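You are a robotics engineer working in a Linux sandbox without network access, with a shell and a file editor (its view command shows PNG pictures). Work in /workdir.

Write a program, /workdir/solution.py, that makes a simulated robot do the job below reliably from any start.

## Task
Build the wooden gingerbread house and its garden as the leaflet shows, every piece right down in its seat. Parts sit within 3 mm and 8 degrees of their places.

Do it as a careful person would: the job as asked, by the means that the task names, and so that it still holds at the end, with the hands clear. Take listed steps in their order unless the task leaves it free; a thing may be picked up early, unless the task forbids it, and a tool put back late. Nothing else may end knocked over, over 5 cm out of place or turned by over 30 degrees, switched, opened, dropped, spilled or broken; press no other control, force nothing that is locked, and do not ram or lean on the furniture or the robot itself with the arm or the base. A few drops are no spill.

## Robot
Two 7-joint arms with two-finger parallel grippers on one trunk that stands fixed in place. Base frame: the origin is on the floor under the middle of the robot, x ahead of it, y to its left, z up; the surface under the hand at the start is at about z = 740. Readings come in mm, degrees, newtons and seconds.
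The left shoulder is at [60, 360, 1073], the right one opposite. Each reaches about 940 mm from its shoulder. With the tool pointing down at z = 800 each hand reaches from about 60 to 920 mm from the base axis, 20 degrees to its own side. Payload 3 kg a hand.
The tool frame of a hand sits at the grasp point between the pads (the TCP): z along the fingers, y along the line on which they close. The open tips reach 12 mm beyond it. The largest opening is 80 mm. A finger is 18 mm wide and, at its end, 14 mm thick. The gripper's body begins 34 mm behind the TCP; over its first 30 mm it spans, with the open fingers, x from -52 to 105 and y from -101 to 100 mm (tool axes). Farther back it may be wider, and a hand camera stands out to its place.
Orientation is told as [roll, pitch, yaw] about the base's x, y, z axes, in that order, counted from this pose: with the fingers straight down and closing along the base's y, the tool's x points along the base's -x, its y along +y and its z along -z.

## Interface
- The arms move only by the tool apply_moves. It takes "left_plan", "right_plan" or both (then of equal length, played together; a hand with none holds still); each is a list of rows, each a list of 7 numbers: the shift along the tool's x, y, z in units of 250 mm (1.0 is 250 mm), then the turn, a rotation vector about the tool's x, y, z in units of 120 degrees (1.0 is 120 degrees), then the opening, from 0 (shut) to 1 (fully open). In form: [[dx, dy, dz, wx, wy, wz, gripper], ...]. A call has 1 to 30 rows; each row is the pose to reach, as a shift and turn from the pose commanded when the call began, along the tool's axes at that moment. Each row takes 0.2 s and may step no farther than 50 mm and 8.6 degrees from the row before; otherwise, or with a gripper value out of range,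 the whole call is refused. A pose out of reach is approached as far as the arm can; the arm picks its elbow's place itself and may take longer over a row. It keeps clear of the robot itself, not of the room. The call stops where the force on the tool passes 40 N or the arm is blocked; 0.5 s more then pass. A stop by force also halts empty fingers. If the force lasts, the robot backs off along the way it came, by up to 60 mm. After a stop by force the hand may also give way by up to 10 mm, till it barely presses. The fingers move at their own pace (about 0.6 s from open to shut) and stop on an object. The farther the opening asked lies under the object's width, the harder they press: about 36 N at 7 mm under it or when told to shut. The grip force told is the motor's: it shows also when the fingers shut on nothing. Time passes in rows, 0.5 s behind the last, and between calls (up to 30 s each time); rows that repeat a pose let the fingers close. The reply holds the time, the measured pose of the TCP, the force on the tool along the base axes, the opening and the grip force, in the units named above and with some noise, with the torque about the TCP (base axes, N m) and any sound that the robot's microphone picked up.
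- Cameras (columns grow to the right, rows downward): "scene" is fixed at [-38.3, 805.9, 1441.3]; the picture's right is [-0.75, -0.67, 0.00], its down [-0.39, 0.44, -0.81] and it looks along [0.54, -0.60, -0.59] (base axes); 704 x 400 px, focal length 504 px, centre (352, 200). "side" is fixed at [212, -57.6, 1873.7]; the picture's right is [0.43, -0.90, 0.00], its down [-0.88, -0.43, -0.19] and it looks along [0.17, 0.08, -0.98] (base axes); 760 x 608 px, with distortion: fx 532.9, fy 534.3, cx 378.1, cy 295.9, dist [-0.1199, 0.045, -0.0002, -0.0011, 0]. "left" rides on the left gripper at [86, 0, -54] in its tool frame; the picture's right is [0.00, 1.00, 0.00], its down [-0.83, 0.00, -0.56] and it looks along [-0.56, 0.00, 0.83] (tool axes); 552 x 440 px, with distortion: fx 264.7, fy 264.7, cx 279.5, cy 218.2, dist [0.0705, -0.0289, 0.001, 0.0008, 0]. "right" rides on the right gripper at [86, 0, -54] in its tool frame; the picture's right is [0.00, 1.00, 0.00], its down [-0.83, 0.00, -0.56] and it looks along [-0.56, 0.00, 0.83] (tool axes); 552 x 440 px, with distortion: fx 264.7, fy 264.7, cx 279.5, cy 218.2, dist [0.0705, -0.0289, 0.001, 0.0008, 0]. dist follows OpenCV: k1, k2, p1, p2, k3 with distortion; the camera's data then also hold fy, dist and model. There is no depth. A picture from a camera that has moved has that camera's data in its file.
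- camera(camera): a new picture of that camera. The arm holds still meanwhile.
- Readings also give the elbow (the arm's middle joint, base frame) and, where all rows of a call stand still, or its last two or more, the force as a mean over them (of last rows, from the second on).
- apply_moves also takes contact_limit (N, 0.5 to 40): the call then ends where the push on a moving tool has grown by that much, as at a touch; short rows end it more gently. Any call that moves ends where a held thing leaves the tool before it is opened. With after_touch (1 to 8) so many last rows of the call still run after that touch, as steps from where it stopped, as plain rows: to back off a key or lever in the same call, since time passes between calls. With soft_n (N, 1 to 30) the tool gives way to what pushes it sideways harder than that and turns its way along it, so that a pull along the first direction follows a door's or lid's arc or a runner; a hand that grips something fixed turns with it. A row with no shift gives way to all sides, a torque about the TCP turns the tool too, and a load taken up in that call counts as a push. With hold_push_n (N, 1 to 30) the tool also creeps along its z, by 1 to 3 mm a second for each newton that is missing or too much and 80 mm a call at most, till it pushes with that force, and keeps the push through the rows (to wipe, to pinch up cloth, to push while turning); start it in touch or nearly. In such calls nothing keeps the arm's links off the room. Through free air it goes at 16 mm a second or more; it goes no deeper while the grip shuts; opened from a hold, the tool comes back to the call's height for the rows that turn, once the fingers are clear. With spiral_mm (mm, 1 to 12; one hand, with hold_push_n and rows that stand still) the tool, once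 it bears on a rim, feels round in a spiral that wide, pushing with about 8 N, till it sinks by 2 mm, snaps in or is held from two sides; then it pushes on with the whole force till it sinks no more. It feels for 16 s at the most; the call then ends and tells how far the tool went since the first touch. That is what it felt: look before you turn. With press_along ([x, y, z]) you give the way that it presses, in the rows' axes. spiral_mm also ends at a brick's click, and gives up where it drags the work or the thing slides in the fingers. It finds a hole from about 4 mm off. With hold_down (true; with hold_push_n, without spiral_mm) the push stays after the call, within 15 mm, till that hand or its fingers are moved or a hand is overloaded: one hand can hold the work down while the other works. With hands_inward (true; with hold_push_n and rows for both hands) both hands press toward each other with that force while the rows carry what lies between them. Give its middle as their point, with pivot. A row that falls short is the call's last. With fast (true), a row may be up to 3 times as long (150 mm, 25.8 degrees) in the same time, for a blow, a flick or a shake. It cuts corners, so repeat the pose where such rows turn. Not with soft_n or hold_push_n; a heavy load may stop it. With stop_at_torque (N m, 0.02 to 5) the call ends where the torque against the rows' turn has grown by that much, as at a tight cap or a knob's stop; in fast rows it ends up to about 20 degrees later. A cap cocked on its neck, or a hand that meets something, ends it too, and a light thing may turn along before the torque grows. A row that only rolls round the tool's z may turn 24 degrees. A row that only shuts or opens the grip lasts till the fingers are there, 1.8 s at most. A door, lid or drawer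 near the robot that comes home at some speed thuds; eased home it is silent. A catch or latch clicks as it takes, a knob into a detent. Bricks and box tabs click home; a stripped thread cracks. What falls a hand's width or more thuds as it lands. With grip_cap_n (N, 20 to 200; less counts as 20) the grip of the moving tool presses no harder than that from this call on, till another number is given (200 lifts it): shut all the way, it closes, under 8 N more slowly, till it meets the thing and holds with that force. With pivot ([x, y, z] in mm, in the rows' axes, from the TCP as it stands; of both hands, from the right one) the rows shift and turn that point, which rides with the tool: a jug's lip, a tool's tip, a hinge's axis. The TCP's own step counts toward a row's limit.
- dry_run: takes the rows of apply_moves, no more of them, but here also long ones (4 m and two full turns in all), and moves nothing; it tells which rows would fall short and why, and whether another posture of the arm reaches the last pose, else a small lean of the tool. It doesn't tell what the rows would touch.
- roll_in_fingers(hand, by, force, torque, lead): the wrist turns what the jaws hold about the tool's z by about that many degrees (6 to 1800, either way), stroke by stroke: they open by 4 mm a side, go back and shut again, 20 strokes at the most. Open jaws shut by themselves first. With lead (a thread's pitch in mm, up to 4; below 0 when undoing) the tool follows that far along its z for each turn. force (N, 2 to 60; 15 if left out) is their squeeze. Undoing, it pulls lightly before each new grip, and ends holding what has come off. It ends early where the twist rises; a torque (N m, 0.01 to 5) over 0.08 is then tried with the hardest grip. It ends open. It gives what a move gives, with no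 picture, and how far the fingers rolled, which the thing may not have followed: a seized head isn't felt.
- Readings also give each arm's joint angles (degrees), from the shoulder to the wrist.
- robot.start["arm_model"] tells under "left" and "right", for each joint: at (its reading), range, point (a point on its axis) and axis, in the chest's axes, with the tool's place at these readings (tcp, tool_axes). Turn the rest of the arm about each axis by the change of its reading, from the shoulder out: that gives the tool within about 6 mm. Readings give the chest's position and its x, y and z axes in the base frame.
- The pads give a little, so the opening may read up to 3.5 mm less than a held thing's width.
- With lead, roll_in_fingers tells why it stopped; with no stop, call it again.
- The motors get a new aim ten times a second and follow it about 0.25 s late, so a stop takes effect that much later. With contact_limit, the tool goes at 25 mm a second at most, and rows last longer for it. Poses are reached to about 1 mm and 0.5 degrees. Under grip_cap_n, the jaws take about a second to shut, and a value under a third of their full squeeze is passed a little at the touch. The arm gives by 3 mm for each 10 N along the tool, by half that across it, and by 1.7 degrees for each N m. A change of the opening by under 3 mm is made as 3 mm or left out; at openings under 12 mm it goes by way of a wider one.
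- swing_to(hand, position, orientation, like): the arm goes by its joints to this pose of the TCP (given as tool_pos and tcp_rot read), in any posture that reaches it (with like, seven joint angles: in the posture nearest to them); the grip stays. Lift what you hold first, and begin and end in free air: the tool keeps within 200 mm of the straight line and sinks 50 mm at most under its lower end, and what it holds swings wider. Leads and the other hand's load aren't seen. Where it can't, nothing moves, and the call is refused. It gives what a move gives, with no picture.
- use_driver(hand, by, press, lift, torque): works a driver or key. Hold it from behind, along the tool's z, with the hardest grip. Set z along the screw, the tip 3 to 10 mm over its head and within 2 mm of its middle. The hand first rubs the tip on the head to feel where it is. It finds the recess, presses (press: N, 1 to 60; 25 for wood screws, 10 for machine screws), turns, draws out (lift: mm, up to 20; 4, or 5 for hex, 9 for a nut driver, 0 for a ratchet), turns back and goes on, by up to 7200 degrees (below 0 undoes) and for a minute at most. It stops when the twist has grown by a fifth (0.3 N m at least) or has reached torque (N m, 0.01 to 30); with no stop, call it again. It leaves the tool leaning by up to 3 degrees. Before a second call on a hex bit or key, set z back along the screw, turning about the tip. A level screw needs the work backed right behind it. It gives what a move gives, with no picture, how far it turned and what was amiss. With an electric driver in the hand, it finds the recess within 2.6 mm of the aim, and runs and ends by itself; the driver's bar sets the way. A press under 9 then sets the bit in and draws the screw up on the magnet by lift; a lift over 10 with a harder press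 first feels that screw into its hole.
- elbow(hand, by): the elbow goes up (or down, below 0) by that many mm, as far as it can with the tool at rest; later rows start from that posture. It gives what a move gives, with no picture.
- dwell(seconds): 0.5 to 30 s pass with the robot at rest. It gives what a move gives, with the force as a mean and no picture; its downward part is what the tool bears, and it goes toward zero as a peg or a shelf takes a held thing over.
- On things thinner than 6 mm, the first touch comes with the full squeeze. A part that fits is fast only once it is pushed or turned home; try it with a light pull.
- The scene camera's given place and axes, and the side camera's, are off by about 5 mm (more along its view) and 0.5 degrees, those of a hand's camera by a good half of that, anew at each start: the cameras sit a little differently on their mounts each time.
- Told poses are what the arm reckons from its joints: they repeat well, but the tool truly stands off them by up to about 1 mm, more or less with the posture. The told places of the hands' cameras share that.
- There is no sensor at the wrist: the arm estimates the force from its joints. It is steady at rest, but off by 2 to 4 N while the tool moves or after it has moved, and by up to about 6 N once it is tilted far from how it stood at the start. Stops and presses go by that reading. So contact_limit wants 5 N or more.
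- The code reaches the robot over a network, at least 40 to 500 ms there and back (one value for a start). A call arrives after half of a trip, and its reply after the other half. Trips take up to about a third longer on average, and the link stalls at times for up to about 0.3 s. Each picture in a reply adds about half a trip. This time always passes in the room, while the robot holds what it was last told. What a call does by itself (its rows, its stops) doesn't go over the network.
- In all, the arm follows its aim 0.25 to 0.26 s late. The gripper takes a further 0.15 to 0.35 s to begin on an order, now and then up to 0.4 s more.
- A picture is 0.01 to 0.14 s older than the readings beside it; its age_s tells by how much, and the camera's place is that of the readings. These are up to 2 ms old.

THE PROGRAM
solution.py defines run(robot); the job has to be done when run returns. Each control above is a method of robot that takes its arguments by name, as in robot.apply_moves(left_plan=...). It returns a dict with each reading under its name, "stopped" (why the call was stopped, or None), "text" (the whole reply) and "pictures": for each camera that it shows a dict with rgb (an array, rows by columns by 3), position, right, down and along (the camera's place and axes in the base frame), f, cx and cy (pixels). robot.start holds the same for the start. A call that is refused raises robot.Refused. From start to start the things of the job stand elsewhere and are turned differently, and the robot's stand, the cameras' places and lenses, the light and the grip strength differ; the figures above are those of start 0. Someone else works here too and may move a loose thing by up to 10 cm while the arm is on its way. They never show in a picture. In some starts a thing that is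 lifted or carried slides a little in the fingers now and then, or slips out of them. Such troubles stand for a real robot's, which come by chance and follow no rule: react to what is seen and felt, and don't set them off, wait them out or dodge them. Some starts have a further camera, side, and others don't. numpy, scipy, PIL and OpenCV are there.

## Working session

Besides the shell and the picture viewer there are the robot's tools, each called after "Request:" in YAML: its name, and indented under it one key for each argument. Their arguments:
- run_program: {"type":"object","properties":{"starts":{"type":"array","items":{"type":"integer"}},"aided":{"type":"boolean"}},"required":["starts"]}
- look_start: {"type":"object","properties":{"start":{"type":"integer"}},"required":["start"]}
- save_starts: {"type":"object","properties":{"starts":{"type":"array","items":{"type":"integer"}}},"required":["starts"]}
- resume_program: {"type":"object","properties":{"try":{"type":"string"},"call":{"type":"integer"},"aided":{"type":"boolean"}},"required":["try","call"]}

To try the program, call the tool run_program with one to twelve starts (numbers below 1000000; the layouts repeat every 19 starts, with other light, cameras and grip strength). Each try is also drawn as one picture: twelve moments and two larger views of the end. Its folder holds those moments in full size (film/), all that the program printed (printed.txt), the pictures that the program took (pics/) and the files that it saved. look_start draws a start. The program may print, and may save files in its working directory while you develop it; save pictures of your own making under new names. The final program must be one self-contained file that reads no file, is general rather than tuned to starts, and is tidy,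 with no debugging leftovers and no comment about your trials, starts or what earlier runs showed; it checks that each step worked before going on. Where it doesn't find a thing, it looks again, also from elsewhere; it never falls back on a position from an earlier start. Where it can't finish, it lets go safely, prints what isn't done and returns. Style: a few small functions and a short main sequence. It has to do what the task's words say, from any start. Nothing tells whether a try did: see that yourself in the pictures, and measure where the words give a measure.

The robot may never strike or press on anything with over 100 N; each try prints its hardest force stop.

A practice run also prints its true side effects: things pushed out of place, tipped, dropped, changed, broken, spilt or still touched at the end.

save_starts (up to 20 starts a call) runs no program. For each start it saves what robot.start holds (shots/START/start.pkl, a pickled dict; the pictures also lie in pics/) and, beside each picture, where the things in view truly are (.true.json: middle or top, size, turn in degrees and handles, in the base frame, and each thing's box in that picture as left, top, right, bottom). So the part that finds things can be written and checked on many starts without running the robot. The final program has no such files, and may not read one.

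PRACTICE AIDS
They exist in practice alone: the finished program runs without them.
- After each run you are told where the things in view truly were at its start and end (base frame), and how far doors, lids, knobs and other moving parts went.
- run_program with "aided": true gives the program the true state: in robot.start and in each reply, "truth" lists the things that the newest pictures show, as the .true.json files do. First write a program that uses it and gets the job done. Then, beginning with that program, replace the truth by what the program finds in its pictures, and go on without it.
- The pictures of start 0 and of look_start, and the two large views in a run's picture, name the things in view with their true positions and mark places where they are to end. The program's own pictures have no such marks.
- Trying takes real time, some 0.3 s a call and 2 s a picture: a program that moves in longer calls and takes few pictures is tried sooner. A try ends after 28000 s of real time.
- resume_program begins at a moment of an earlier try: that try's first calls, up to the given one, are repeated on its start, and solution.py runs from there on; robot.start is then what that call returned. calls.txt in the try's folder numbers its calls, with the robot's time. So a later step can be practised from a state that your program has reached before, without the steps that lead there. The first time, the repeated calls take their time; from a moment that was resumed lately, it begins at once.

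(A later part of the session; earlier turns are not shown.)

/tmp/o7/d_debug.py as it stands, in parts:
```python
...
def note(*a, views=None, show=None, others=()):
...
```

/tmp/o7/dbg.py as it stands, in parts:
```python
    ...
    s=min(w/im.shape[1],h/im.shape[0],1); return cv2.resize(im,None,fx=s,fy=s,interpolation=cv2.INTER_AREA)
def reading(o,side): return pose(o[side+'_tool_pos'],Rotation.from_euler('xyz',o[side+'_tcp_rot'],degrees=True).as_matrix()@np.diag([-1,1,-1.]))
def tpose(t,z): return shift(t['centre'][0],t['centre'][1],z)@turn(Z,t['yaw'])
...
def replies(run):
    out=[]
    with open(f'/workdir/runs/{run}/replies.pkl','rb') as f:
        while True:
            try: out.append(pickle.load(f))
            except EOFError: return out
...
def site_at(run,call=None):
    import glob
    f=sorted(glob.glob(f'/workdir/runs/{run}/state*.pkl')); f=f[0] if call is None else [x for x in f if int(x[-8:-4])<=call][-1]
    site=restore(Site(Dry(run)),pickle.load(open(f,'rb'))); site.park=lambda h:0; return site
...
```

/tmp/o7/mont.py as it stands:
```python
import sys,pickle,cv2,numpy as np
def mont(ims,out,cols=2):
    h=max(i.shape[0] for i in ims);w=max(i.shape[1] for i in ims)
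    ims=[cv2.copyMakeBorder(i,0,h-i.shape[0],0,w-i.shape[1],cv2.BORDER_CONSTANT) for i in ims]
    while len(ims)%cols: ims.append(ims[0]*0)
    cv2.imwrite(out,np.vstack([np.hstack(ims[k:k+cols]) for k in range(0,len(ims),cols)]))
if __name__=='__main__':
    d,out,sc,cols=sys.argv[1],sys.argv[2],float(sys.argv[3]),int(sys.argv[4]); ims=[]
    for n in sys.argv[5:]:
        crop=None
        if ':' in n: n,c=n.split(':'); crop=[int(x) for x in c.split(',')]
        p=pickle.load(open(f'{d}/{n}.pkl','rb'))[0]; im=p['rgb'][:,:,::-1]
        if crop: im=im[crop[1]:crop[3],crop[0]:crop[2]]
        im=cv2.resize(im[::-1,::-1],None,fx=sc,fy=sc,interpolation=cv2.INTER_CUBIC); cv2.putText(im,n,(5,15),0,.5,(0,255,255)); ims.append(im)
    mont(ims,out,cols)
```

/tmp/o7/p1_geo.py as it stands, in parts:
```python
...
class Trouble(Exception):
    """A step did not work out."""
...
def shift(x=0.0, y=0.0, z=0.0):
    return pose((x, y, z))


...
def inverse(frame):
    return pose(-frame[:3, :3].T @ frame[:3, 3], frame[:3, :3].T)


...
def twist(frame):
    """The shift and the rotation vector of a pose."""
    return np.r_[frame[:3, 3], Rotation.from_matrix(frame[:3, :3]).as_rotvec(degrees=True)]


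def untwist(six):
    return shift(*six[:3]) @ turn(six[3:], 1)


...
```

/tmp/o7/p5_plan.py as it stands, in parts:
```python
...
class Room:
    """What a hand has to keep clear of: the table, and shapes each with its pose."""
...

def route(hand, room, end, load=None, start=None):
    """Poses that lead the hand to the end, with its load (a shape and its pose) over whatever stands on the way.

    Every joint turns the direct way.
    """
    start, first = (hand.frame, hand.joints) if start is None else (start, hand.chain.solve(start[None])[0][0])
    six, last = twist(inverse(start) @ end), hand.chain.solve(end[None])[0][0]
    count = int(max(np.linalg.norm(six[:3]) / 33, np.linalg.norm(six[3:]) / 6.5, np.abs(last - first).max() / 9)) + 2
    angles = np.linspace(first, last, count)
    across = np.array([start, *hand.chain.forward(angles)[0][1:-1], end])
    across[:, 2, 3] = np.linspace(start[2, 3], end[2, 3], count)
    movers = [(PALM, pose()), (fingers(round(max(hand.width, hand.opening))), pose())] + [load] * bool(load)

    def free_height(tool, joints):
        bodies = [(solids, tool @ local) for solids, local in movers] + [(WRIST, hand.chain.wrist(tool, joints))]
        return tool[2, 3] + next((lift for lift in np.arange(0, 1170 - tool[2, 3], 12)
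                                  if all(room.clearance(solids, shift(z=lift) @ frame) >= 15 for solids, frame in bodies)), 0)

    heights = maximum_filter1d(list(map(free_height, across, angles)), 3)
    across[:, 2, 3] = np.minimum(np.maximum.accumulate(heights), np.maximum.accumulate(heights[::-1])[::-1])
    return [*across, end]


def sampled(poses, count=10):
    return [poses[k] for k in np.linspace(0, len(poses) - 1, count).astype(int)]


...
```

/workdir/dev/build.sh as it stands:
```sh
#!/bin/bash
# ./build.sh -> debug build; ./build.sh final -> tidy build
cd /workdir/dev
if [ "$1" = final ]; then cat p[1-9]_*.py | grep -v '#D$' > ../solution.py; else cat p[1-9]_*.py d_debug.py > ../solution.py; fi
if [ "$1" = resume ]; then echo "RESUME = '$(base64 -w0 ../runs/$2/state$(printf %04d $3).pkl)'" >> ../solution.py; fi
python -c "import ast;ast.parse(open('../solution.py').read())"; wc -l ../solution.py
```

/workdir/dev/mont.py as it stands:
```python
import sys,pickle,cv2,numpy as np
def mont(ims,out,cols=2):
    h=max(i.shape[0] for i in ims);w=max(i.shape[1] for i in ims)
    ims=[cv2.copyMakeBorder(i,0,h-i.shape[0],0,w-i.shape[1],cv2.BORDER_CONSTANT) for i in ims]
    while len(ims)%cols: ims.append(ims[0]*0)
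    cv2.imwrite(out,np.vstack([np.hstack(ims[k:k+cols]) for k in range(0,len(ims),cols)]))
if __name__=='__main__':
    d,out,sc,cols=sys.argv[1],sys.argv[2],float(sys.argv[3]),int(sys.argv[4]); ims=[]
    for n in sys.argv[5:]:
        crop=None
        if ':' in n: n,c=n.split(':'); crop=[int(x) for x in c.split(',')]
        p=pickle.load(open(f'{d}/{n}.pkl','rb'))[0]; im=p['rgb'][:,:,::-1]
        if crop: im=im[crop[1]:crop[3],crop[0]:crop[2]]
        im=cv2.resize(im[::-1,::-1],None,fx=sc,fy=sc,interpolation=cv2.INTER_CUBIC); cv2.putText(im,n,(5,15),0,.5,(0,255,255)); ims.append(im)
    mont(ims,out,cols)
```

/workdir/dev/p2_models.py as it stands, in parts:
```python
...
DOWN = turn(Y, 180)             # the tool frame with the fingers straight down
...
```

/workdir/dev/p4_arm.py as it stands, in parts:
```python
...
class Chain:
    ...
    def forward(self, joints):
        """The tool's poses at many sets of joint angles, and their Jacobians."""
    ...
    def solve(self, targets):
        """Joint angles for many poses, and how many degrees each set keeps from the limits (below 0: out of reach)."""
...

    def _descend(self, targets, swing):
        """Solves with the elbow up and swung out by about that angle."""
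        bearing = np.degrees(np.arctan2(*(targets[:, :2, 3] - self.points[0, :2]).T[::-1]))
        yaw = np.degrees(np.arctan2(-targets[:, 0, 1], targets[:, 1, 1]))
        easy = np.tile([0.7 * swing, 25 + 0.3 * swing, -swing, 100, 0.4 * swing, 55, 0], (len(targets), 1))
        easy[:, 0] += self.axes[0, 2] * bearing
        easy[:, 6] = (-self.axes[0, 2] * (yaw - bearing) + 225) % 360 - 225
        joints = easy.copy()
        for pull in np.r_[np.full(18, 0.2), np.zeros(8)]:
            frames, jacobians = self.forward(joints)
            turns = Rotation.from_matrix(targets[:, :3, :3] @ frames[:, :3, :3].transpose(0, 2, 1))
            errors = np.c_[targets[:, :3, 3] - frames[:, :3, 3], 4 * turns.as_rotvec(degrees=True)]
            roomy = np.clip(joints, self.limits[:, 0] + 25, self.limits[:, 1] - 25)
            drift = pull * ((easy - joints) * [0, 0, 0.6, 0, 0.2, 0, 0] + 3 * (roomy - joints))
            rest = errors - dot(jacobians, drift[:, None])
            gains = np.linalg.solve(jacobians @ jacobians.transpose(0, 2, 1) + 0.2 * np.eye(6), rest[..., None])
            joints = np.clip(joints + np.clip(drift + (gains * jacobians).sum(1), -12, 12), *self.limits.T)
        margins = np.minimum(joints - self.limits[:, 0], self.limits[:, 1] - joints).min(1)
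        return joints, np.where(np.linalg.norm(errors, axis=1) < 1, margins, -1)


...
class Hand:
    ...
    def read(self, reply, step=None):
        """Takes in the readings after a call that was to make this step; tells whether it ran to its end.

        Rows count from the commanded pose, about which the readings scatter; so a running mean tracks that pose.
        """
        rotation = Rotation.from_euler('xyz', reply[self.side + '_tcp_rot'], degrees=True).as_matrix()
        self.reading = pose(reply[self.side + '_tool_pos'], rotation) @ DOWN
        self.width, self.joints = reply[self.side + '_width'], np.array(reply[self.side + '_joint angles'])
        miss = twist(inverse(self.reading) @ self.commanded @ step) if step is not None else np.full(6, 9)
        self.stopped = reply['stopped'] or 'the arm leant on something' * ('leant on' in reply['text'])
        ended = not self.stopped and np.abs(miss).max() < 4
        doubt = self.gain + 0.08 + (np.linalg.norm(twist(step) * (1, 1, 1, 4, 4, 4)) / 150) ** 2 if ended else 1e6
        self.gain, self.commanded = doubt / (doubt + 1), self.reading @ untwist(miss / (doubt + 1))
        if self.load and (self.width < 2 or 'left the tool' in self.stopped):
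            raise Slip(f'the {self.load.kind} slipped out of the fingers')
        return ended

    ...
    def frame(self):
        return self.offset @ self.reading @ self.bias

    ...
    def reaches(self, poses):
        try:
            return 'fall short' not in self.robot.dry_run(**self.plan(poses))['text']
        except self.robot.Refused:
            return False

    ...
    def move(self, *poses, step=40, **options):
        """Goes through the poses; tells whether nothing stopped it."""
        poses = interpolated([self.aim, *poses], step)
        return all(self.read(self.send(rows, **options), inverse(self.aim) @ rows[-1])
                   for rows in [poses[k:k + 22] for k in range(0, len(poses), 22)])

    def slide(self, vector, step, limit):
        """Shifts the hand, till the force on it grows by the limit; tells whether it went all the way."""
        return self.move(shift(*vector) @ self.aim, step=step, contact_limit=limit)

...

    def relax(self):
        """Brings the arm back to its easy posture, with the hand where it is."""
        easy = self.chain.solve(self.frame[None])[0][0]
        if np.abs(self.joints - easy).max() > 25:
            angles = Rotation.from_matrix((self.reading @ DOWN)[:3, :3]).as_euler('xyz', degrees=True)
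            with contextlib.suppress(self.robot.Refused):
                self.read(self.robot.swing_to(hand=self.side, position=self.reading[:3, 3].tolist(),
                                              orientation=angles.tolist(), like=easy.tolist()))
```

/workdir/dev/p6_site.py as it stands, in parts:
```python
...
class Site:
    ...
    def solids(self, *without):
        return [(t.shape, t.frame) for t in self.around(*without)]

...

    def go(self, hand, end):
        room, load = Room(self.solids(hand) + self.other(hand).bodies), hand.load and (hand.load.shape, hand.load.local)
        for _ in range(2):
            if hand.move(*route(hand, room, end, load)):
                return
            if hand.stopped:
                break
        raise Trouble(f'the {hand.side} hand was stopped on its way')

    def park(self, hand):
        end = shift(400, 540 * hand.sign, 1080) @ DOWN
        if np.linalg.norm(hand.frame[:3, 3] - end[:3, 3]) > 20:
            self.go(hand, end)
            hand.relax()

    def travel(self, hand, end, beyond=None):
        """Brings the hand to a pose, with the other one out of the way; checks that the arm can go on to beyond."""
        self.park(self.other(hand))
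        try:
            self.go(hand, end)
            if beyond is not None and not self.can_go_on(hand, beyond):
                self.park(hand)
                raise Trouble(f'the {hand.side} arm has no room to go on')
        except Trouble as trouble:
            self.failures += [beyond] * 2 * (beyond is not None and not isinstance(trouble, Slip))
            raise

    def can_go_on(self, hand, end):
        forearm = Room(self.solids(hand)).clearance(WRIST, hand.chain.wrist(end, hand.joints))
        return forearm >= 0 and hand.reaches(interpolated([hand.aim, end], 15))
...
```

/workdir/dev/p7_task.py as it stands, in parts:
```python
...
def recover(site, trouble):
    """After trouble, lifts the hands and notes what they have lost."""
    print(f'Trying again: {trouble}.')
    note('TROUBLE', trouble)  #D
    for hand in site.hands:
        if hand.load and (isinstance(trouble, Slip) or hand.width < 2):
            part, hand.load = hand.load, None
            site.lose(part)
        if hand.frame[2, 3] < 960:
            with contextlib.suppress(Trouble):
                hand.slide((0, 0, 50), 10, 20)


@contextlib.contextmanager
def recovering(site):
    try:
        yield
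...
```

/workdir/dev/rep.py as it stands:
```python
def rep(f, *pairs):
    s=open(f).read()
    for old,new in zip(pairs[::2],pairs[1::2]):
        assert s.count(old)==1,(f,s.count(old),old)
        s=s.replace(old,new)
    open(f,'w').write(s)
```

```bash
cd /workdir/dev; grep -n -E "LEG|TROUBLE|stop|sound|ahead" ../runs/028_start31/log.txt | sed -E 's/ +/ /g' | cut -c1-230 | sed -n '1,8p;18,75p'
```

```text
19:105s c47 p22 ahead chimney [ 557.74 -399.67 763.59] 0.0 0.0 
20:105s c47 p22 ahead gumdrop [ 429.66 -369.33 756.04] 0.09 0.09 
21:105s c47 p22 ahead gumdrop [718.18 39.03 756.28] 99 0.0 
22:105s c48 p22 LEG gumdrop left 0.0 18 0.25 [ 0. 0. 13.5 0. -0. 0. ] hole 
37:194s c85 p33 ahead gumdrop [ 613.99 -414.79 755.98] 0.0 0.0 
38:194s c85 p33 ahead gumdrop [ 386.25 -308.87 756.09] 0.0 0.0 
39:194s c86 p33 LEG post left 0.0 20 0.25 [ 0. 0. 59. 0. -0. 0.] goal 
55:251s c112 p38 LEG post left 0.0 20 0.25 [ 0. 0. 59. 0. -0. 0.] goal 
228:752s c405 p93 LEG chimney right 0.0 24 0.25 [ 0. 0. 30. 0. -0. 0.] goal 
243:799s c433 p98 LEG lollipop left 0.2 10 0.25 [ 0. 0. 67. 0. -10. 0.] goal 
259:846s c462 p103 LEG lollipop right 0.2 10 0.25 [ 0. 0. 67. 0. -10. 0.] goal 
275:883s c489 p108 LEG gumdrop right 9.3 18 0.25 [ 0. 0. 16.68 0. -37. 0. ] goal 
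290:943s c519 p113 stop apply_moves stopped in row 5 (right hand): it sank and bears again, or is held from two sides; the commanded pose is now the measured one [1.1, -0.3, 1.9] 
296:947s c524 p114 LEG gumdrop right 10.6 18 0.25 [ 0. 0. 16.67 0. -40. 0. ] goal 
297:960s c527 p114 stop dry_run right hand would fall short: row 1, 2, 3, 4, 5, 6 (row 1: joint 6 at its end (1 is at the shoulder); short by 4.0 mm and 0.0 degre None 
298:971s c529 p114 TROUBLE the right arm has no room to go on 
299:971s c530 p114 LEG gumdrop right 11.3 18 0.25 [ 0. 0. 16.67 0. -40. 0. ] goal 
307:996s c543 p116 stop apply_moves right hand out of reach, approached as far as the arm can: row 9 (row 9: joint 6 at its end (1 is at the shoulder); short by 11.0 [0.9, -0.6, -0.4] 
308:997s c544 p116 stop apply_moves right hand out of reach, approached as far as the arm can: row 2 (row 2: joint 6 at its end (1 is at the shoulder); short by 17.0 [1.0, -0.1, -1.6] 
309:997s c544 p116 TROUBLE the right hand was stopped on its way 
310:1000s c546 p116 stop dry_run right hand would fall short: row 2, 3, 4, 5, 6, 8, 9 (row 2: joint 6 at its end (1 is at the shoulder); short by 27.0 mm and 6.0 d None 
311:1000s c547 p116 stop dry_run right hand would fall short: row 2, 3, 4, 5, 6, 7 (row 2: joint 6 at its end (1 is at the shoulder); short by 15.0 mm and 6.0 degr None 
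312:1000s c548 p116 stop dry_run right hand would fall short: row 9, 10, 11, 12 (row 9: joint 1, 6 at its end (1 is at the shoulder); short by 30.0 mm and 14.0 deg None 
313:1000s c549 p116 stop dry_run right hand would fall short: row 2, 3, 4, 5, 10 (row 2: joint 6 at its end (1 is at the shoulder); short by 12.0 mm and 5.0 degree None 
314:1000s c550 p116 stop dry_run right hand would fall short: row 2, 3, 4, 5, 6 (row 2: joint 6 at its end (1 is at the shoulder); short by 22.0 mm and 7.0 degrees None 
315:1000s c551 p116 stop dry_run right hand would fall short: row 2, 3, 4, 5, 6, 8, 9 (row 2: joint 6 at its end (1 is at the shoulder); short by 27.0 mm and 6.0 d None 
316:1000s c552 p116 stop dry_run right hand would fall short: row 2, 3, 4, 5, 6, 7 (row 2: joint 6 at its end (1 is at the shoulder); short by 15.0 mm and 6.0 degr None 
317:1000s c553 p116 stop dry_run right hand would fall short: row 2, 3, 4, 5, 6 (row 2: joint 6 at its end (1 is at the shoulder); short by 22.0 mm and 7.0 degrees None 
318:1000s c554 p116 stop dry_run right hand would fall short: row 3, 4, 5, 6, 7, 8, 9, 10, 11, 12 (row 3: joint 6 at its end (1 is at the shoulder); short by 61.0 None 
319:1000s c555 p116 stop dry_run right hand would fall short: row 3, 4, 5, 6, 7, 8, 9, 10, 11, 12 (row 3: joint 6 at its end (1 is at the shoulder); short by 36.0 None 
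320:1000s c556 p116 stop dry_run right hand would fall short: row 3, 4, 5, 6, 7, 8, 10, 11, 12 (row 3: joint 6 at its end (1 is at the shoulder); short by 29.0 mm None 
321:1000s c557 p116 stop dry_run right hand would fall short: row 3, 4, 5, 6, 7, 8, 9, 10, 11, 12 (row 3: joint 6 at its end (1 is at the shoulder); short by 36.0 None 
322:1000s c558 p116 stop dry_run right hand would fall short: row 3, 4, 5, 6, 7, 8, 9, 10, 11, 12 (row 3: joint 6 at its end (1 is at the shoulder); short by 35.0 None 
323:1000s c559 p116 stop dry_run right hand would fall short: row 4, 5, 6, 8, 9, 10, 11, 12 (row 4: joint 6 at its end (1 is at the shoulder); short by 60.0 mm and None 
324:1000s c560 p116 stop dry_run right hand would fall short: row 3, 4, 5, 6, 7, 8, 9, 10, 11, 12 (row 3: joint 6 at its end (1 is at the shoulder); short by 37.0 None 
325:1000s c561 p116 stop dry_run right hand would fall short: row 3, 4, 5, 6, 9, 10 (row 3: joint 6 at its end (1 is at the shoulder); short by 4.0 mm and 1.0 degr None 
326:1000s c562 p116 stop dry_run right hand would fall short: row 2, 3, 4, 5, 6, 7, 8, 9, 10, 11, 12 (row 2: joint 6 at its end (1 is at the shoulder); short by 12 None 
327:1000s c563 p116 stop dry_run right hand would fall short: row 3, 4, 5, 6, 7, 8, 9, 10, 11, 12 (row 3: joint 6 at its end (1 is at the shoulder); short by 52.0 None 
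328:1000s c564 p116 stop dry_run right hand would fall short: row 3, 4, 5, 6, 7, 8, 9, 10, 11, 12 (row 3: joint 6 at its end (1 is at the shoulder); short by 55.0 None 
329:1000s c565 p116 stop dry_run right hand would fall short: row 2, 3, 4, 5, 6, 7, 8, 9, 10, 11, 12 (row 2: joint 6 at its end (1 is at the shoulder); short by 10 None 
330:1000s c566 p116 stop dry_run right hand would fall short: row 2, 3, 4, 5, 6, 7, 8, 9, 10, 11, 12 (row 2: joint 6 at its end (1 is at the shoulder); short by 22 None 
331:1000s c567 p116 stop dry_run right hand would fall short: row 4, 5, 6, 8, 9, 10, 11, 12 (row 4: joint 6 at its end (1 is at the shoulder); short by 73.0 mm and None 
332:1000s c568 p116 stop dry_run right hand would fall short: row 2, 3, 4, 5, 6, 7, 8, 9, 10, 11, 12 (row 2: joint 6 at its end (1 is at the shoulder); short by 4. None 
333:1000s c569 p116 stop dry_run right hand would fall short: row 2, 3, 4, 5, 6, 7, 8, 9, 10, 11, 12 (row 2: joint 6 at its end (1 is at the shoulder); short by 18 None 
334:1000s c570 p116 stop dry_run right hand would fall short: row 3, 4, 5, 6, 7, 8, 9, 10, 11, 12 (row 3: joint 6 at its end (1 is at the shoulder); short by 57.0 None 
335:1000s c571 p116 stop dry_run right hand would fall short: row 2, 3, 4, 5, 6, 8, 9 (row 2: joint 6 at its end (1 is at the shoulder); short by 27.0 mm and 6.0 d None 
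336:1000s c572 p116 stop dry_run right hand would fall short: row 2, 3, 4, 5, 6, 7 (row 2: joint 6 at its end (1 is at the shoulder); short by 15.0 mm and 6.0 degr None 
337:1000s c573 p116 stop dry_run right hand would fall short: row 9, 10, 11, 12 (row 9: joint 1, 6 at its end (1 is at the shoulder); short by 30.0 mm and 14.0 deg None 
338:1000s c574 p116 stop dry_run right hand would fall short: row 2, 3, 4, 5, 10 (row 2: joint 6 at its end (1 is at the shoulder); short by 12.0 mm and 5.0 degree None 
339:1000s c575 p116 stop dry_run right hand would fall short: row 2, 3, 4, 5, 6 (row 2: joint 6 at its end (1 is at the shoulder); short by 22.0 mm and 7.0 degrees None 
340:1000s c576 p116 stop dry_run right hand would fall short: row 2, 3, 4, 5, 6, 8, 9 (row 2: joint 6 at its end (1 is at the shoulder); short by 27.0 mm and 6.0 d None 
341:1000s c577 p116 stop dry_run right hand would fall short: row 2, 3, 4, 5, 6, 7 (row 2: joint 6 at its end (1 is at the shoulder); short by 15.0 mm and 6.0 degr None 
342:1000s c578 p116 stop dry_run right hand would fall short: row 2, 3, 4, 5, 6 (row 2: joint 6 at its end (1 is at the shoulder); short by 22.0 mm and 7.0 degrees None 
343:1000s c579 p116 stop dry_run right hand would fall short: row 3, 4, 5, 6, 7, 8, 9, 10, 11, 12 (row 3: joint 6 at its end (1 is at the shoulder); short by 53.0 None 
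344:1000s c580 p116 stop dry_run right hand would fall short: row 3, 4, 5, 6, 7, 8, 9, 10, 11, 12 (row 3: joint 6 at its end (1 is at the shoulder); short by 62.0 None 
345:1000s c581 p116 stop dry_run right hand would fall short: row 3, 4, 5, 6, 7, 8, 9, 10, 11, 12 (row 3: joint 6 at its end (1 is at the shoulder); short by 73.0 None 
346:1000s c582 p116 stop dry_run right hand would fall short: row 3, 4, 5, 6, 8, 9, 10, 11, 12 (row 3: joint 6 at its end (1 is at the shoulder); short by 8.0 mm a None 
347:1000s c583 p116 stop dry_run right hand would fall short: row 3, 4, 5, 6, 8, 9, 10, 11, 12 (row 3: joint 6 at its end (1 is at the shoulder); short by 11.0 mm None 
348:1000s c584 p116 stop dry_run right hand would fall short: row 4, 5, 8, 9, 10, 11, 12 (row 4: joint 6 at its end (1 is at the shoulder); short by 45.0 mm and 14 None 
349:1000s c585 p116 stop dry_run right hand would fall short: row 3, 4, 5, 6, 7, 8, 9, 10, 11, 12 (row 3: joint 6 at its end (1 is at the shoulder); short by 56.0 None 
350:1000s c586 p116 stop dry_run right hand would fall short: row 3, 4, 5, 6, 7, 8, 9, 10, 11, 12 (row 3: joint 6 at its end (1 is at the shoulder); short by 63.0 None 
351:1000s c587 p116 stop dry_run right hand would fall short: row 3, 4, 5, 6, 7, 8, 9, 10, 11, 12 (row 3: joint 6 at its end (1 is at the shoulder); short by 45.0 None 
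352:1000s c588 p116 LEG gumdrop right 0.5 18 0.25 [ -0.18 -0. 17.34 -0. -40.13 0. ] spot 
353:1047s c589 p116 stop apply_moves right hand out of reach, approached as far as the arm can: row 6 (row 6: joint 6 at its end (1 is at the shoulder); short by 9.0 m [0.6, -0.2, -0.1] 
354:1048s c590 p116 stop apply_moves right hand out of reach, approached as far as the arm can: row 2 (row 2: joint 6 at its end (1 is at the shoulder); short by 4.0 m [0.7, 0.7, -0.2] 
355:1048s c590 p116 TROUBLE the right hand was stopped on its way 
```

View /workdir/runs/028_start31/film.png

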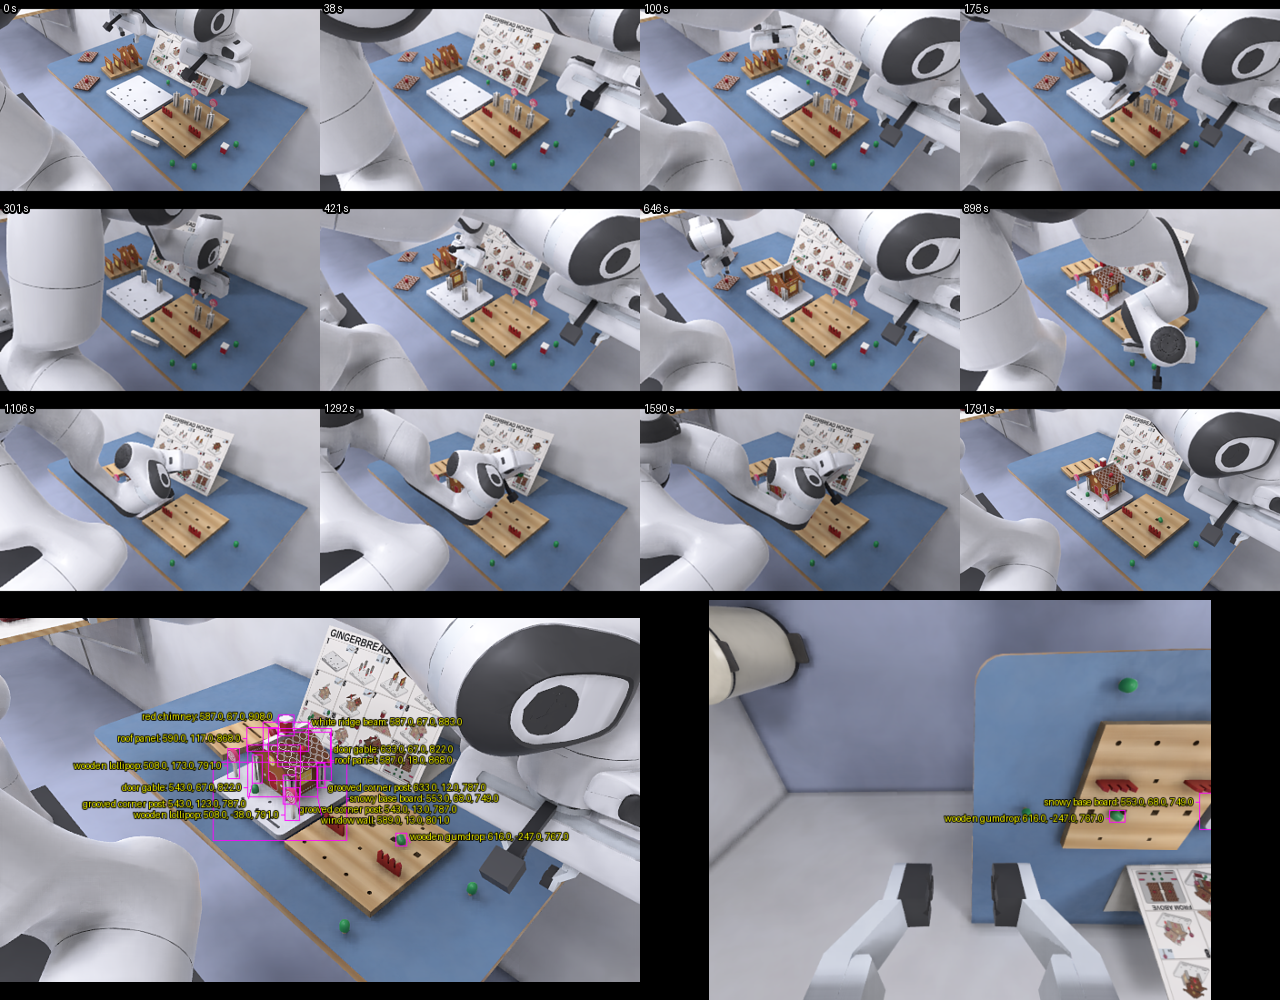

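```bash
cd /workdir/dev; cat > t63.py <<'E'
from dbg import *
run,a,b=sys.argv[1],int(sys.argv[2]),int(sys.argv[3]); side=sys.argv[4] if len(sys.argv)>4 else 'right'
site=site_at(run,a); h=site.hands[side=='right']
for n,(name,k,r) in enumerate(replies(run),1):
    if a<=n<=b and (side+'_plan' in k or k.get('hand')==side):
        if side+'_joint angles' in r:
            T=reading(r,side); j,m=h.chain.solve(T[None])
            print(n,name[:5],len(k.get(side+'_plan',[])),np.array(r[side+'_tool_pos']).round(),np.array(r[side+'_tcp_rot']).round(),np.array(r[side+'_joint angles']).round(),'elbow',np.array(r[side+'_elbow']).round(),'mine',j[0].round(),m.round(), 'SHORT'*('short' in r['text']))
        elif b-a<60 and n<a+45: print(n,name,r['text'][:420].replace('\n',' | '))
E
OMP_NUM_THREADS=1 python t63.py 028_start31 489 547 | sed -E 's/ +/ /g; s/\. / /g' | cut -c1-420;  OMP_NUM_THREADS=1 python t63.py 028_start31 548 1304 | sed -E 's/ +/ /g; s/\. / /g' | cut -c1-200 | awk 'NR<12 || NR>50' | tail -40
```

```text
489 dry_run every row is in reach
490 apply 15 [ 431 -368 849.] [ -0 -37 39.] [ -48 -1 45 160 110 26 -147.] elbow [ 138 -359 1390.] mine [ 13 -1 -16 160 110 25 -147.] [14.] 
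491 dry_run every row is in reach
492 apply 1 [ 431 -368 849.] [ 0 -37 39.] [ -48 -1 45 160 110 26 -147.] elbow [ 139 -359 1390.] mine [ 13 -1 -16 160 110 25 -147.] [14.] 
494 apply 3 [ 430 -369 805.] [ -0 -37 39.] [ -46 13 41 155 121 21 -166.] elbow [ 189 -417 1368.] mine [ 7 9 -11 157 119 29 -158.] [17.] 
496 apply 4 [ 430 -369 783.] [ -0 -37 40.] [ -46 19 38 153 125 21 -175.] elbow [ 210 -442 1352.] mine [ 1 14 -6 155 122 31 -163.] [19.] 
497 apply 2 [ 430 -369 774.] [ -0 -37 40.] [ -45 21 36 152 127 21 -178.] elbow [ 219 -449 1344.] mine [ -1 16 -4 154 124 32 -165.] [20.] 
498 apply 2 [ 430 -369 769.] [ -0 -37 40.] [ -44 22 35 151 128 21 -179.] elbow [ 222 -451 1341.] mine [ -2 17 -3 154 124 32 -166.] [20.] 
499 apply 2 [ 430 -369 770.] [ -0 -37 40.] [ -44 22 35 151 128 21 -179.] elbow [ 222 -451 1341.] mine [ -2 17 -3 154 124 32 -166.] [20.] 
500 apply 2 [ 430 -369 776.] [ -0 -37 40.] [ -45 20 36 152 127 21 -177.] elbow [ 217 -447 1346.] mine [ -0 16 -5 154 123 32 -165.] [20.] 
501 apply 5 [ 429 -370 820.] [ -0 -37 40.] [ -47 8 43 157 117 23 -159.] elbow [ 172 -399 1377.] mine [ 10 6 -14 158 116 28 -155.] [16.] 
502 apply 22 [567 -83 885.] [ -5 -18 12.] [ 45 18 -16 132 -20 17 37.] elbow [ 199 -255 1349.] mine [ 36 17 -7 131 -27 18 42.] [43.] 
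503 apply 10 [505 96 843.] [ -0 -37 11.] [ 79 37 -38 119 -61 3 103.] elbow [ 155 -133 1288.] mine [ 86 39 -44 121 -47 -0 92.] [27.] 
504 dry_run every row is in reach
506 apply 3 [505 96 799.] [ 0 -37 10.] [ 83 46 -42 117 -56 -3 104.] elbow [ 148 -99 1249.] mine [ 87 48 -44 121 -35 -6 86.] [27.] 
508 apply 1 [506 96 795.] [ 0 -37 10.] [ 85 48 -44 117 -52 -4 103.] elbow [ 142 -93 1243.] mine [ 88 49 -45 120 -34 -6 86.] [27.] 
509 apply 2 [507 95 790.] [ 0 -37 10.] [ 86 49 -44 118 -48 -5 100.] elbow [ 138 -88 1236.] mine [ 88 50 -44 120 -33 -7 86.] [26.] 
510 apply 6 [506 96 787.] [ 0 -37 10.] [ 86 50 -44 118 -44 -6 96.] elbow [ 135 -85 1233.] mine [ 88 50 -44 120 -32 -7 86.] [26.] 
511 apply 5 [506 96 787.] [ 0 -38 10.] [ 87 50 -45 118 -43 -6 96.] elbow [ 134 -84 1231.] mine [ 88 51 -45 120 -32 -7 86.] [26.] 
512 apply 1 [506 96 787.] [ 0 -37 10.] [ 87 50 -45 118 -43 -6 96.] elbow [ 135 -85 1232.] mine [ 88 50 -44 120 -32 -7 86.] [26.] 
513 apply 1 [507 95 796.] [ 0 -37 10.] [ 86 48 -44 119 -44 -5 95.] elbow [ 135 -90 1241.] mine [ 88 49 -45 120 -34 -6 87.] [27.] 
515 apply 1 [507 95 793.] [ 1 -37 10.] [ 86 48 -44 119 -44 -6 95.] elbow [ 137 -89 1238.] mine [ 87 49 -44 120 -33 -7 86.] [26.] 
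516 apply 2 [507 95 790.] [ 1 -37 10.] [ 86 49 -44 119 -43 -6 95.] elbow [ 137 -87 1235.] mine [ 87 50 -44 120 -32 -7 85.] [26.] 
517 apply 7 [507 95 787.] [ 1 -37 10.] [ 86 50 -44 118 -43 -7 95.] elbow [ 137 -86 1233.] mine [ 87 50 -44 120 -32 -7 85.] [26.] 
518 apply 5 [507 95 787.] [ 1 -37 10.] [ 86 50 -45 118 -43 -7 95.] elbow [ 136 -85 1232.] mine [ 87 50 -44 120 -32 -8 85.] [25.] 
519 apply 5 [504 95 774.] [ 1 -37 9.] [ 87 52 -45 118 -41 -8 96.] elbow [ 132 -77 1219.] mine [ 88 53 -44 120 -29 -9 85.] [24.] 
520 apply 2 [504 95 774.] [ 1 -37 9.] [ 87 52 -45 118 -41 -8 96.] elbow [ 132 -77 1219.] mine [ 88 53 -44 120 -29 -9 85.] [24.] 
521 apply 3 [504 95 789.] [ 1 -37 9.] [ 87 50 -45 119 -42 -7 95.] elbow [ 132 -84 1233.] mine [ 88 50 -45 121 -31 -8 86.] [25.] 
522 apply 3 [504 95 833.] [ 1 -37 10.] [ 87 42 -45 122 -43 -3 91.] elbow [ 131 -110 1271.] mine [ 87 42 -45 122 -43 -3 91.] [28.] 
524 dry_run every row is in reach
525 apply 22 [ 524 -101 855.] [ 7 -22 32.] [ -4 20 32 144 10 -2 -18.] elbow [ 235 -327 1347.] mine [ 14 18 20 140 50 1 -51.] [34.] 
526 apply 10 [ 475 -111 855.] [ 1 -40 49.] [-24 30 48 157 -2 -32 -34.] elbow [ 271 -388 1320.] mine [ 25 13 8 140 138 14 -152.] [26.] 
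527 dry_run right hand would fall short: row 1, 2, 3, 4, 5, 6 (row 1: joint 6 at its end (1 is at the shoulder); short by 4.0 mm and 0.0 degrees; another posture of the arm reaches the last pose)
528 apply 20 [ 401 -540 1080.] [ 0 -0 0.] [-146 50 128 144 -38 76 5.] elbow [ -79 -530 1315.] mine [-28 -29 -0 146 0 63 -28.] [28.] 
529 swing 0 [ 401 -540 1081.] [-0 -0 0.] [-28 -29 0 146 -0 63 -28.] elbow [ -13 -321 1389.] mine [-28 -29 -0 146 -0 63 -28.] [28.] 
530 dry_run every row is in reach
531 apply 19 [ 474 -109 857.] [ 1 -40 -12.] [-70 -41 110 153 -18 -12 83.] elbow [ 53 -118 1292.] mine [110 40 -66 154 -2 -11 69.] [20.] 
532 dry_run every row is in reach
533 apply 1 [ 476 -111 855.] [ 0 -40 -11.] [-71 -41 110 153 -18 -11 82.] elbow [ 57 -118 1292.] mine [109 40 -66 154 -2 -11 68.] [20.] 
535 apply 3 [ 475 -112 809.] [ -0 -40 -11.] [-76 -49 118 151 -15 -17 86.] elbow [ 68 -86 1250.] mine [104 50 -63 150 -22 -17 92.] [16.] 
537 apply 4 [ 475 -112 787.] [ 0 -41 -11.] [-78 -54 122 150 -14 -19 88.] elbow [ 71 -71 1226.] mine [102 53 -58 150 -12 -19 86.] [14.] 
538 apply 2 [ 475 -112 778.] [ 0 -41 -11.] [-79 -55 123 149 -13 -20 88.] elbow [ 73 -67 1217.] mine [101 55 -56 149 -11 -20 87.] [13.] 
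539 apply 3 [ 475 -112 774.] [ 0 -41 -11.] [-79 -56 124 149 -13 -20 89.] elbow [ 74 -65 1213.] mine [100 55 -56 149 -10 -20 86.] [13.] 
540 apply 2 [ 475 -112 774.] [ 0 -41 -11.] [-79 -56 124 149 -13 -20 89.] elbow [ 74 -65 1213.] mine [100 55 -56 149 -10 -20 86.] [13.] 
541 apply 5 [ 475 -112 791.] [ 0 -41 -11.] [-78 -53 121 150 -14 -19 87.] elbow [ 70 -74 1230.] mine [102 53 -59 150 -13 -19 87.] [14.] 
542 apply 2 [ 475 -112 811.] [ 0 -41 -11.] [-76 -50 118 151 -14 -17 85.] elbow [ 65 -85 1248.] mine [105 51 -64 151 -23 -17 93.] [16.] 
543 apply 22 [463 47 885.] [ 39 -41 -28.] [-70 -49 120 144 -0 -32 90.] elbow [ 35 -86 1248.] mine [109 48 -58 144 3 -33 87.] [0.] SHORT
544 apply 22 [461 51 885.] [ 39 -41 -29.] [-68 -51 119 144 -2 -32 94.] elbow [ 28 -83 1242.] mine [110 48 -58 144 3 -33 87.] [0.] SHORT
545 apply 5 [462 50 936.] [ 39 -41 -29.] [-63 -43 111 146 -4 -28 89.] elbow [ 20 -114 1284.] mine [117 43 -69 146 -4 -28 89.] [5.] 
589 apply 22 [507 -9 920.] [ 3 -56 12.] [-73 -45 117 147 4 -33 50.] elbow [ 59 -101 1272.] mine [110 51 -70 147 -8 -33 64.] [-1.] SHORT
590 apply 22 [513 -15 921.] [ -5 -57 21.] [-71 -50 112 146 -4 -33 55.] elbow [ 49 -89 1255.] mine [110 52 -70 146 -9 -33 61.] [-1.] SHORT
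591 apply 5 [513 -15 971.] [ -5 -57 21.] [-65 -42 104 148 -7 -28 51.] elbow [ 36 -121 1294.] mine [113 38 -72 148 4 -28 40.] [5.] 
605 apply 21 [546 -71 956.] [-22 -56 36.] [-74 -46 107 149 -4 -33 40.] elbow [ 66 -103 1274.] mine [ 40 6 -8 135 -132 26 119.] [-1.] SHORT
606 apply 21 [549 -74 958.] [-24 -56 37.] [-74 -47 107 149 -4 -33 40.] elbow [ 67 -101 1272.] mine [ 41 6 -9 135 -132 26 119.] [-1.] SHORT
607 apply 6 [ 549 -75 1007.] [-24 -56 37.] [-66 -40 97 150 -7 -27 36.] elbow [ 49 -134 1308.] mine [114 38 -81 150 -2 -27 31.] [6.] 
622 apply 20 [ 573 -145 979.] [-35 -50 47.] [-79 -39 104 151 -5 -33 22.] elbow [ 98 -134 1305.] mine [ 31 2 -9 136 -134 22 119.] [-1.] SHORT
623 apply 19 [ 576 -149 981.] [-37 -50 48.] [-79 -40 103 151 -5 -33 22.] elbow [ 99 -132 1304.] mine [ 31 2 -9 136 -134 22 119.] [-1.] SHORT
642 apply 22 [ 581 -165 982.] [-43 -47 52.] [-79 -43 102 151 -5 -32 20.] elbow [ 98 -122 1293.] mine [ 29 2 -8 137 -132 24 114.] [5.] SHORT
643 apply 22 [ 587 -181 983.] [-48 -43 56.] [-80 -45 101 151 -5 -33 17.] elbow [ 99 -113 1284.] mine [ 28 2 -8 138 -132 26 108.] [11.] SHORT
684 apply 21 [ 591 -194 983.] [-50 -42 56.] [-81 -48 101 151 -4 -33 16.] elbow [ 102 -107 1275.] mine [ 27 2 -8 138 -131 28 106.] [13.] SHORT
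```

```bash
cd /workdir/dev; python - <<'E'
from rep import rep
rep('p4_arm.py',
"""    def _descend(self, targets, swing):""","""    def alike(self, joints, near):
        \"\"\"The shoulder has two sets of angles for each posture; gives the usable one that is nearer to those.\"\"\"
        other = joints * (1, -1, 1, 1, 1, 1, 1) - 180 * np.sign(joints) * (1, 0, 1, 0, 0, 0, 0)
        usable = (np.abs(other) < self.limits[:, 1] - 12)[:3].all()
        return other if usable and np.linalg.norm(other - near) < np.linalg.norm(joints - near) else joints

    def _descend(self, targets, swing):""")
s=open('p4_arm.py').read()
a=s.index("    def relax(self)")
s=s[:a]+'''    def swing(self, end):
        """Goes by the joints to this pose and into the arm's easy posture, unless it is nearly there."""
        easy, told = self.chain.solve(end[None])[0][0], inverse(self.offset) @ end @ inverse(self.bias)
        if np.abs(self.joints - easy).max() > 25:
            angles = Rotation.from_matrix((told @ DOWN)[:3, :3]).as_euler('xyz', degrees=True)
            with contextlib.suppress(self.robot.Refused):
                self.read(self.robot.swing_to(hand=self.side, position=told[:3, 3].tolist(),
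                                              orientation=angles.tolist(), like=easy.tolist()))


'''
open('p4_arm.py','w').write(s)
rep('p5_plan.py',
"""def route(hand, room, end, load=None, start=None):""","""def route(hand, room, end, load=None, start=None, straight=False):""",
"""    Every joint turns the direct way.
""","""    Either every joint turns the direct way, or the hand goes straight.
""",
"""twist(inverse(start) @ end), hand.chain.solve(end[None])[0][0]
""","""twist(inverse(start) @ end), hand.chain.alike(hand.chain.solve(end[None])[0][0], first)
""",
"""    across = np.array([start, *hand.chain.forward(angles)[0][1:-1], end])
""","""    between = [start @ untwist(k * six) for k in np.linspace(0, 1, count)] if straight else hand.chain.forward(angles)[0]
    across = np.array([start, *between[1:-1], end])
""".replace("    between = [start @ untwist(k * six) for k in np.linspace(0, 1, count)] if straight else hand.chain.forward(angles)[0]\n    across = np.array([start, *between[1:-1], end])\n",
"    line = [start @ untwist(share * six) for share in np.linspace(0, 1, count)]\n    across = np.array([start, *(line if straight else hand.chain.forward(angles)[0])[1:-1], end])\n"))
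s=open('p6_site.py').read()
a,b=s.index("    def go(self"),s.index("    def travel(")
s=s[:a]+'''    def go(self, hand, end):
        room, load = Room(self.solids(hand) + self.other(hand).bodies), hand.load and (hand.load.shape, hand.load.local)
        for _ in range(2):
            poses = route(hand, room, end, load)
            if not hand.reaches(sampled(poses, 24)):
                line = route(hand, room, end, load, straight=True)
                poses = line if hand.reaches(sampled(line, 24)) else poses
                note('  route', 'straight' if poses is line else 'short')  #D
            if hand.move(*poses):
                return
            if hand.stopped:
                break
        raise Trouble(f'the {hand.side} hand was stopped on its way')

    def park(self, hand):
        """Takes the hand out of the way and unwinds its arm; where the joints bar the way, from high above."""
        end = shift(400, 540 * hand.sign, 1080) @ DOWN
        if np.linalg.norm(hand.frame[:3, 3] - end[:3, 3]) < 20:
            return
        try:
            self.go(hand, end)
        except Trouble:
            if hand.stopped or hand.load and hand.width < 2:
                raise
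            hand.slide((0, 0, 1150 - hand.frame[2, 3]), 20, 20)
        if hand.frame[2, 3] > 1060:
            hand.swing(end)

'''+s[b:]
open('p6_site.py','w').write(s)
rep('p7_task.py',
"""    \"\"\"After trouble, lifts the hands and notes what they have lost.\"\"\"""","""    \"\"\"After trouble, notes what the hands have lost and takes them away.\"\"\"""",
"""        if hand.frame[2, 3] < 960:
            with contextlib.suppress(Trouble):
                hand.slide((0, 0, 50), 10, 20)
""","""        with contextlib.suppress(Trouble):
            if hand.frame[2, 3] < 960:
                hand.slide((0, 0, 50), 10, 20)
    for hand in site.hands:
        with contextlib.suppress(Trouble):
            site.park(hand)
""")
E
grep -n "relax" p*.py; sed -n '/^def route/,/^def sampled/p' p5_plan.py; ls ../runs/028_start31/state05*
```

```text
def route(hand, room, end, load=None, start=None, straight=False):
    """Poses that lead the hand to the end, with its load (a shape and its pose) over whatever stands on the way.

    Either every joint turns the direct way, or the hand goes straight.
    """
    start, first = (hand.frame, hand.joints) if start is None else (start, hand.chain.solve(start[None])[0][0])
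    six, last = twist(inverse(start) @ end), hand.chain.alike(hand.chain.solve(end[None])[0][0], first)
    count = int(max(np.linalg.norm(six[:3]) / 33, np.linalg.norm(six[3:]) / 6.5, np.abs(last - first).max() / 9)) + 2
    angles = np.linspace(first, last, count)
    line = [start @ untwist(share * six) for share in np.linspace(0, 1, count)]
    across = np.array([start, *(line if straight else hand.chain.forward(angles)[0])[1:-1], end])
    across[:, 2, 3] = np.linspace(start[2, 3], end[2, 3], count)
    movers = [(PALM, pose()), (fingers(round(max(hand.width, hand.opening))), pose())] + [load] * bool(load)

    def free_height(tool, joints):
        bodies = [(solids, tool @ local) for solids, local in movers] + [(WRIST, hand.chain.wrist(tool, joints))]
        for lift in np.arange(0, 1170 - tool[2, 3], 12):
            if all(room.clearance(solids, shift(z=lift) @ frame) >= 15 for solids, frame in bodies):
                return tool[2, 3] + lift
        return tool[2, 3]

    heights = maximum_filter1d(list(map(free_height, across, angles)), 3)
    across[:, 2, 3] = np.minimum(np.maximum.accumulate(heights), np.maximum.accumulate(heights[::-1])[::-1])
    return [*across, end]


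def sampled(poses, count=10):
../runs/028_start31/state0523.pkl
../runs/028_start31/state0529.pkl
../runs/028_start31/state0545.pkl
../runs/028_start31/state0591.pkl
```

```bash
cd /workdir/dev; python - <<'E'
from rep import rep
rep('p4_arm.py',"- 180 * np.sign(joints) * (1, 0, 1, 0, 0, 0, 0)","- np.copysign(180, joints) * (1, 0, 1, 0, 0, 0, 0)")
rep('p6_site.py',"""        except Trouble:
            if hand.stopped or hand.load and hand.width < 2:
                raise
""","""        except Trouble as trouble:
            if hand.stopped or isinstance(trouble, Slip):
                raise
""")
E
./build.sh resume 028_start31 591; grep -n "^591\|^ *591" ../runs/028_start31/calls.txt | cut -c1-200; head -3 ../runs/028_start31/calls.txt | cut -c1-200; wc -l ../runs/028_start31/calls.txt
```

```text
2346 ../solution.py
591:591 1051.3 s apply_moves
1 2.7 s apply_moves
2 4.8 s apply_moves
3 5.0 s camera
1304 ../runs/028_start31/calls.txt
```

Request:
resume_program:
  try: "028_start31"
  call: 591

```text
start 31: the program ran to its end; ended at 1411 s after 200 calls; force stops 0; side effects: none; picture: runs/029_start31/film.png
truly, at the start (base frame, mm): snowy base board middle [553.0, 68.0, 749.0], turned -90.0 degrees; grooved corner post middle [615.0, -113.0, 787.0], turned -91.0 degrees; grooved corner post middle [614.0, -173.0, 787.0], turned -91.0 degrees; grooved corner post middle [613.0, -233.0, 787.0], turned -91.0 degrees; grooved corner post middle [612.0, -293.0, 787.0], turned -91.0 degrees; window wall middle [571.0, 336.0, 788.0], turned -98.0 degrees; window wall middle [620.0, 330.0, 788.0], turned -98.0 degrees; door gable middle [670.0, 323.0, 809.0], turned -98.0 degrees; door gable middle [719.0, 317.0, 809.0], turned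 -98.0 degrees; white ridge beam middle [393.0, -159.0, 753.0], turned 17.0 degrees; roof panel middle [429.0, 337.0, 756.0], turned -61.0 degrees; roof panel middle [576.0, 579.0, 756.0], turned -52.0 degrees; red chimney middle [558.0, -400.0, 763.0], turned 7.0 degrees; wooden lollipop middle [685.0, -154.0, 791.0], turned -91.0 degrees; wooden lollipop middle [683.0, -254.0, 791.0], turned -91.0 degrees; wooden gumdrop middle [719.0, 39.0, 756.0], turned 95.0 degrees
truly, at the end (base frame, mm): snowy base board middle [553.0, 68.0, 749.0], turned -90.0 degrees; grooved corner post middle [634.0, 123.0, 787.0], turned -91.0 degrees; grooved corner post middle [633.0, 12.0, 787.0], turned -90.0 degrees; grooved corner post middle [543.0, 123.0, 787.0], turned -90.0 degrees; grooved corner post middle [543.0, 13.0, 787.0], turned -90.0 degrees; window wall middle [589.0, 123.0, 801.0], turned 0.0 degrees; window wall middle [589.0, 13.0, 801.0], turned 0.0 degrees; door gable middle [633.0, 67.0, 822.0], turned -90.0 degrees; door gable middle [543.0, 67.0, 822.0], turned -90.0 degrees; white ridge beam middle [590.0, 67.0, 883.0], turned -90.0 degrees; roof panel middle [587.0, 18.0, 868.0], turned -90.0 degrees; roof panel middle [590.0, 117.0, 868.0], turned 90.0 degrees; red chimney middle [589.0, 67.0, 908.0], turned 180.0 degrees; wooden lollipop middle [508.0, 173.0, 791.0], turned -90.0 degrees; wooden lollipop middle [508.0, -38.0, 791.0], turned -90.0 degrees; wooden gumdrop middle [506.0, 41.0, 762.0], turned 109.0 degrees
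The house and its garden are built.
```

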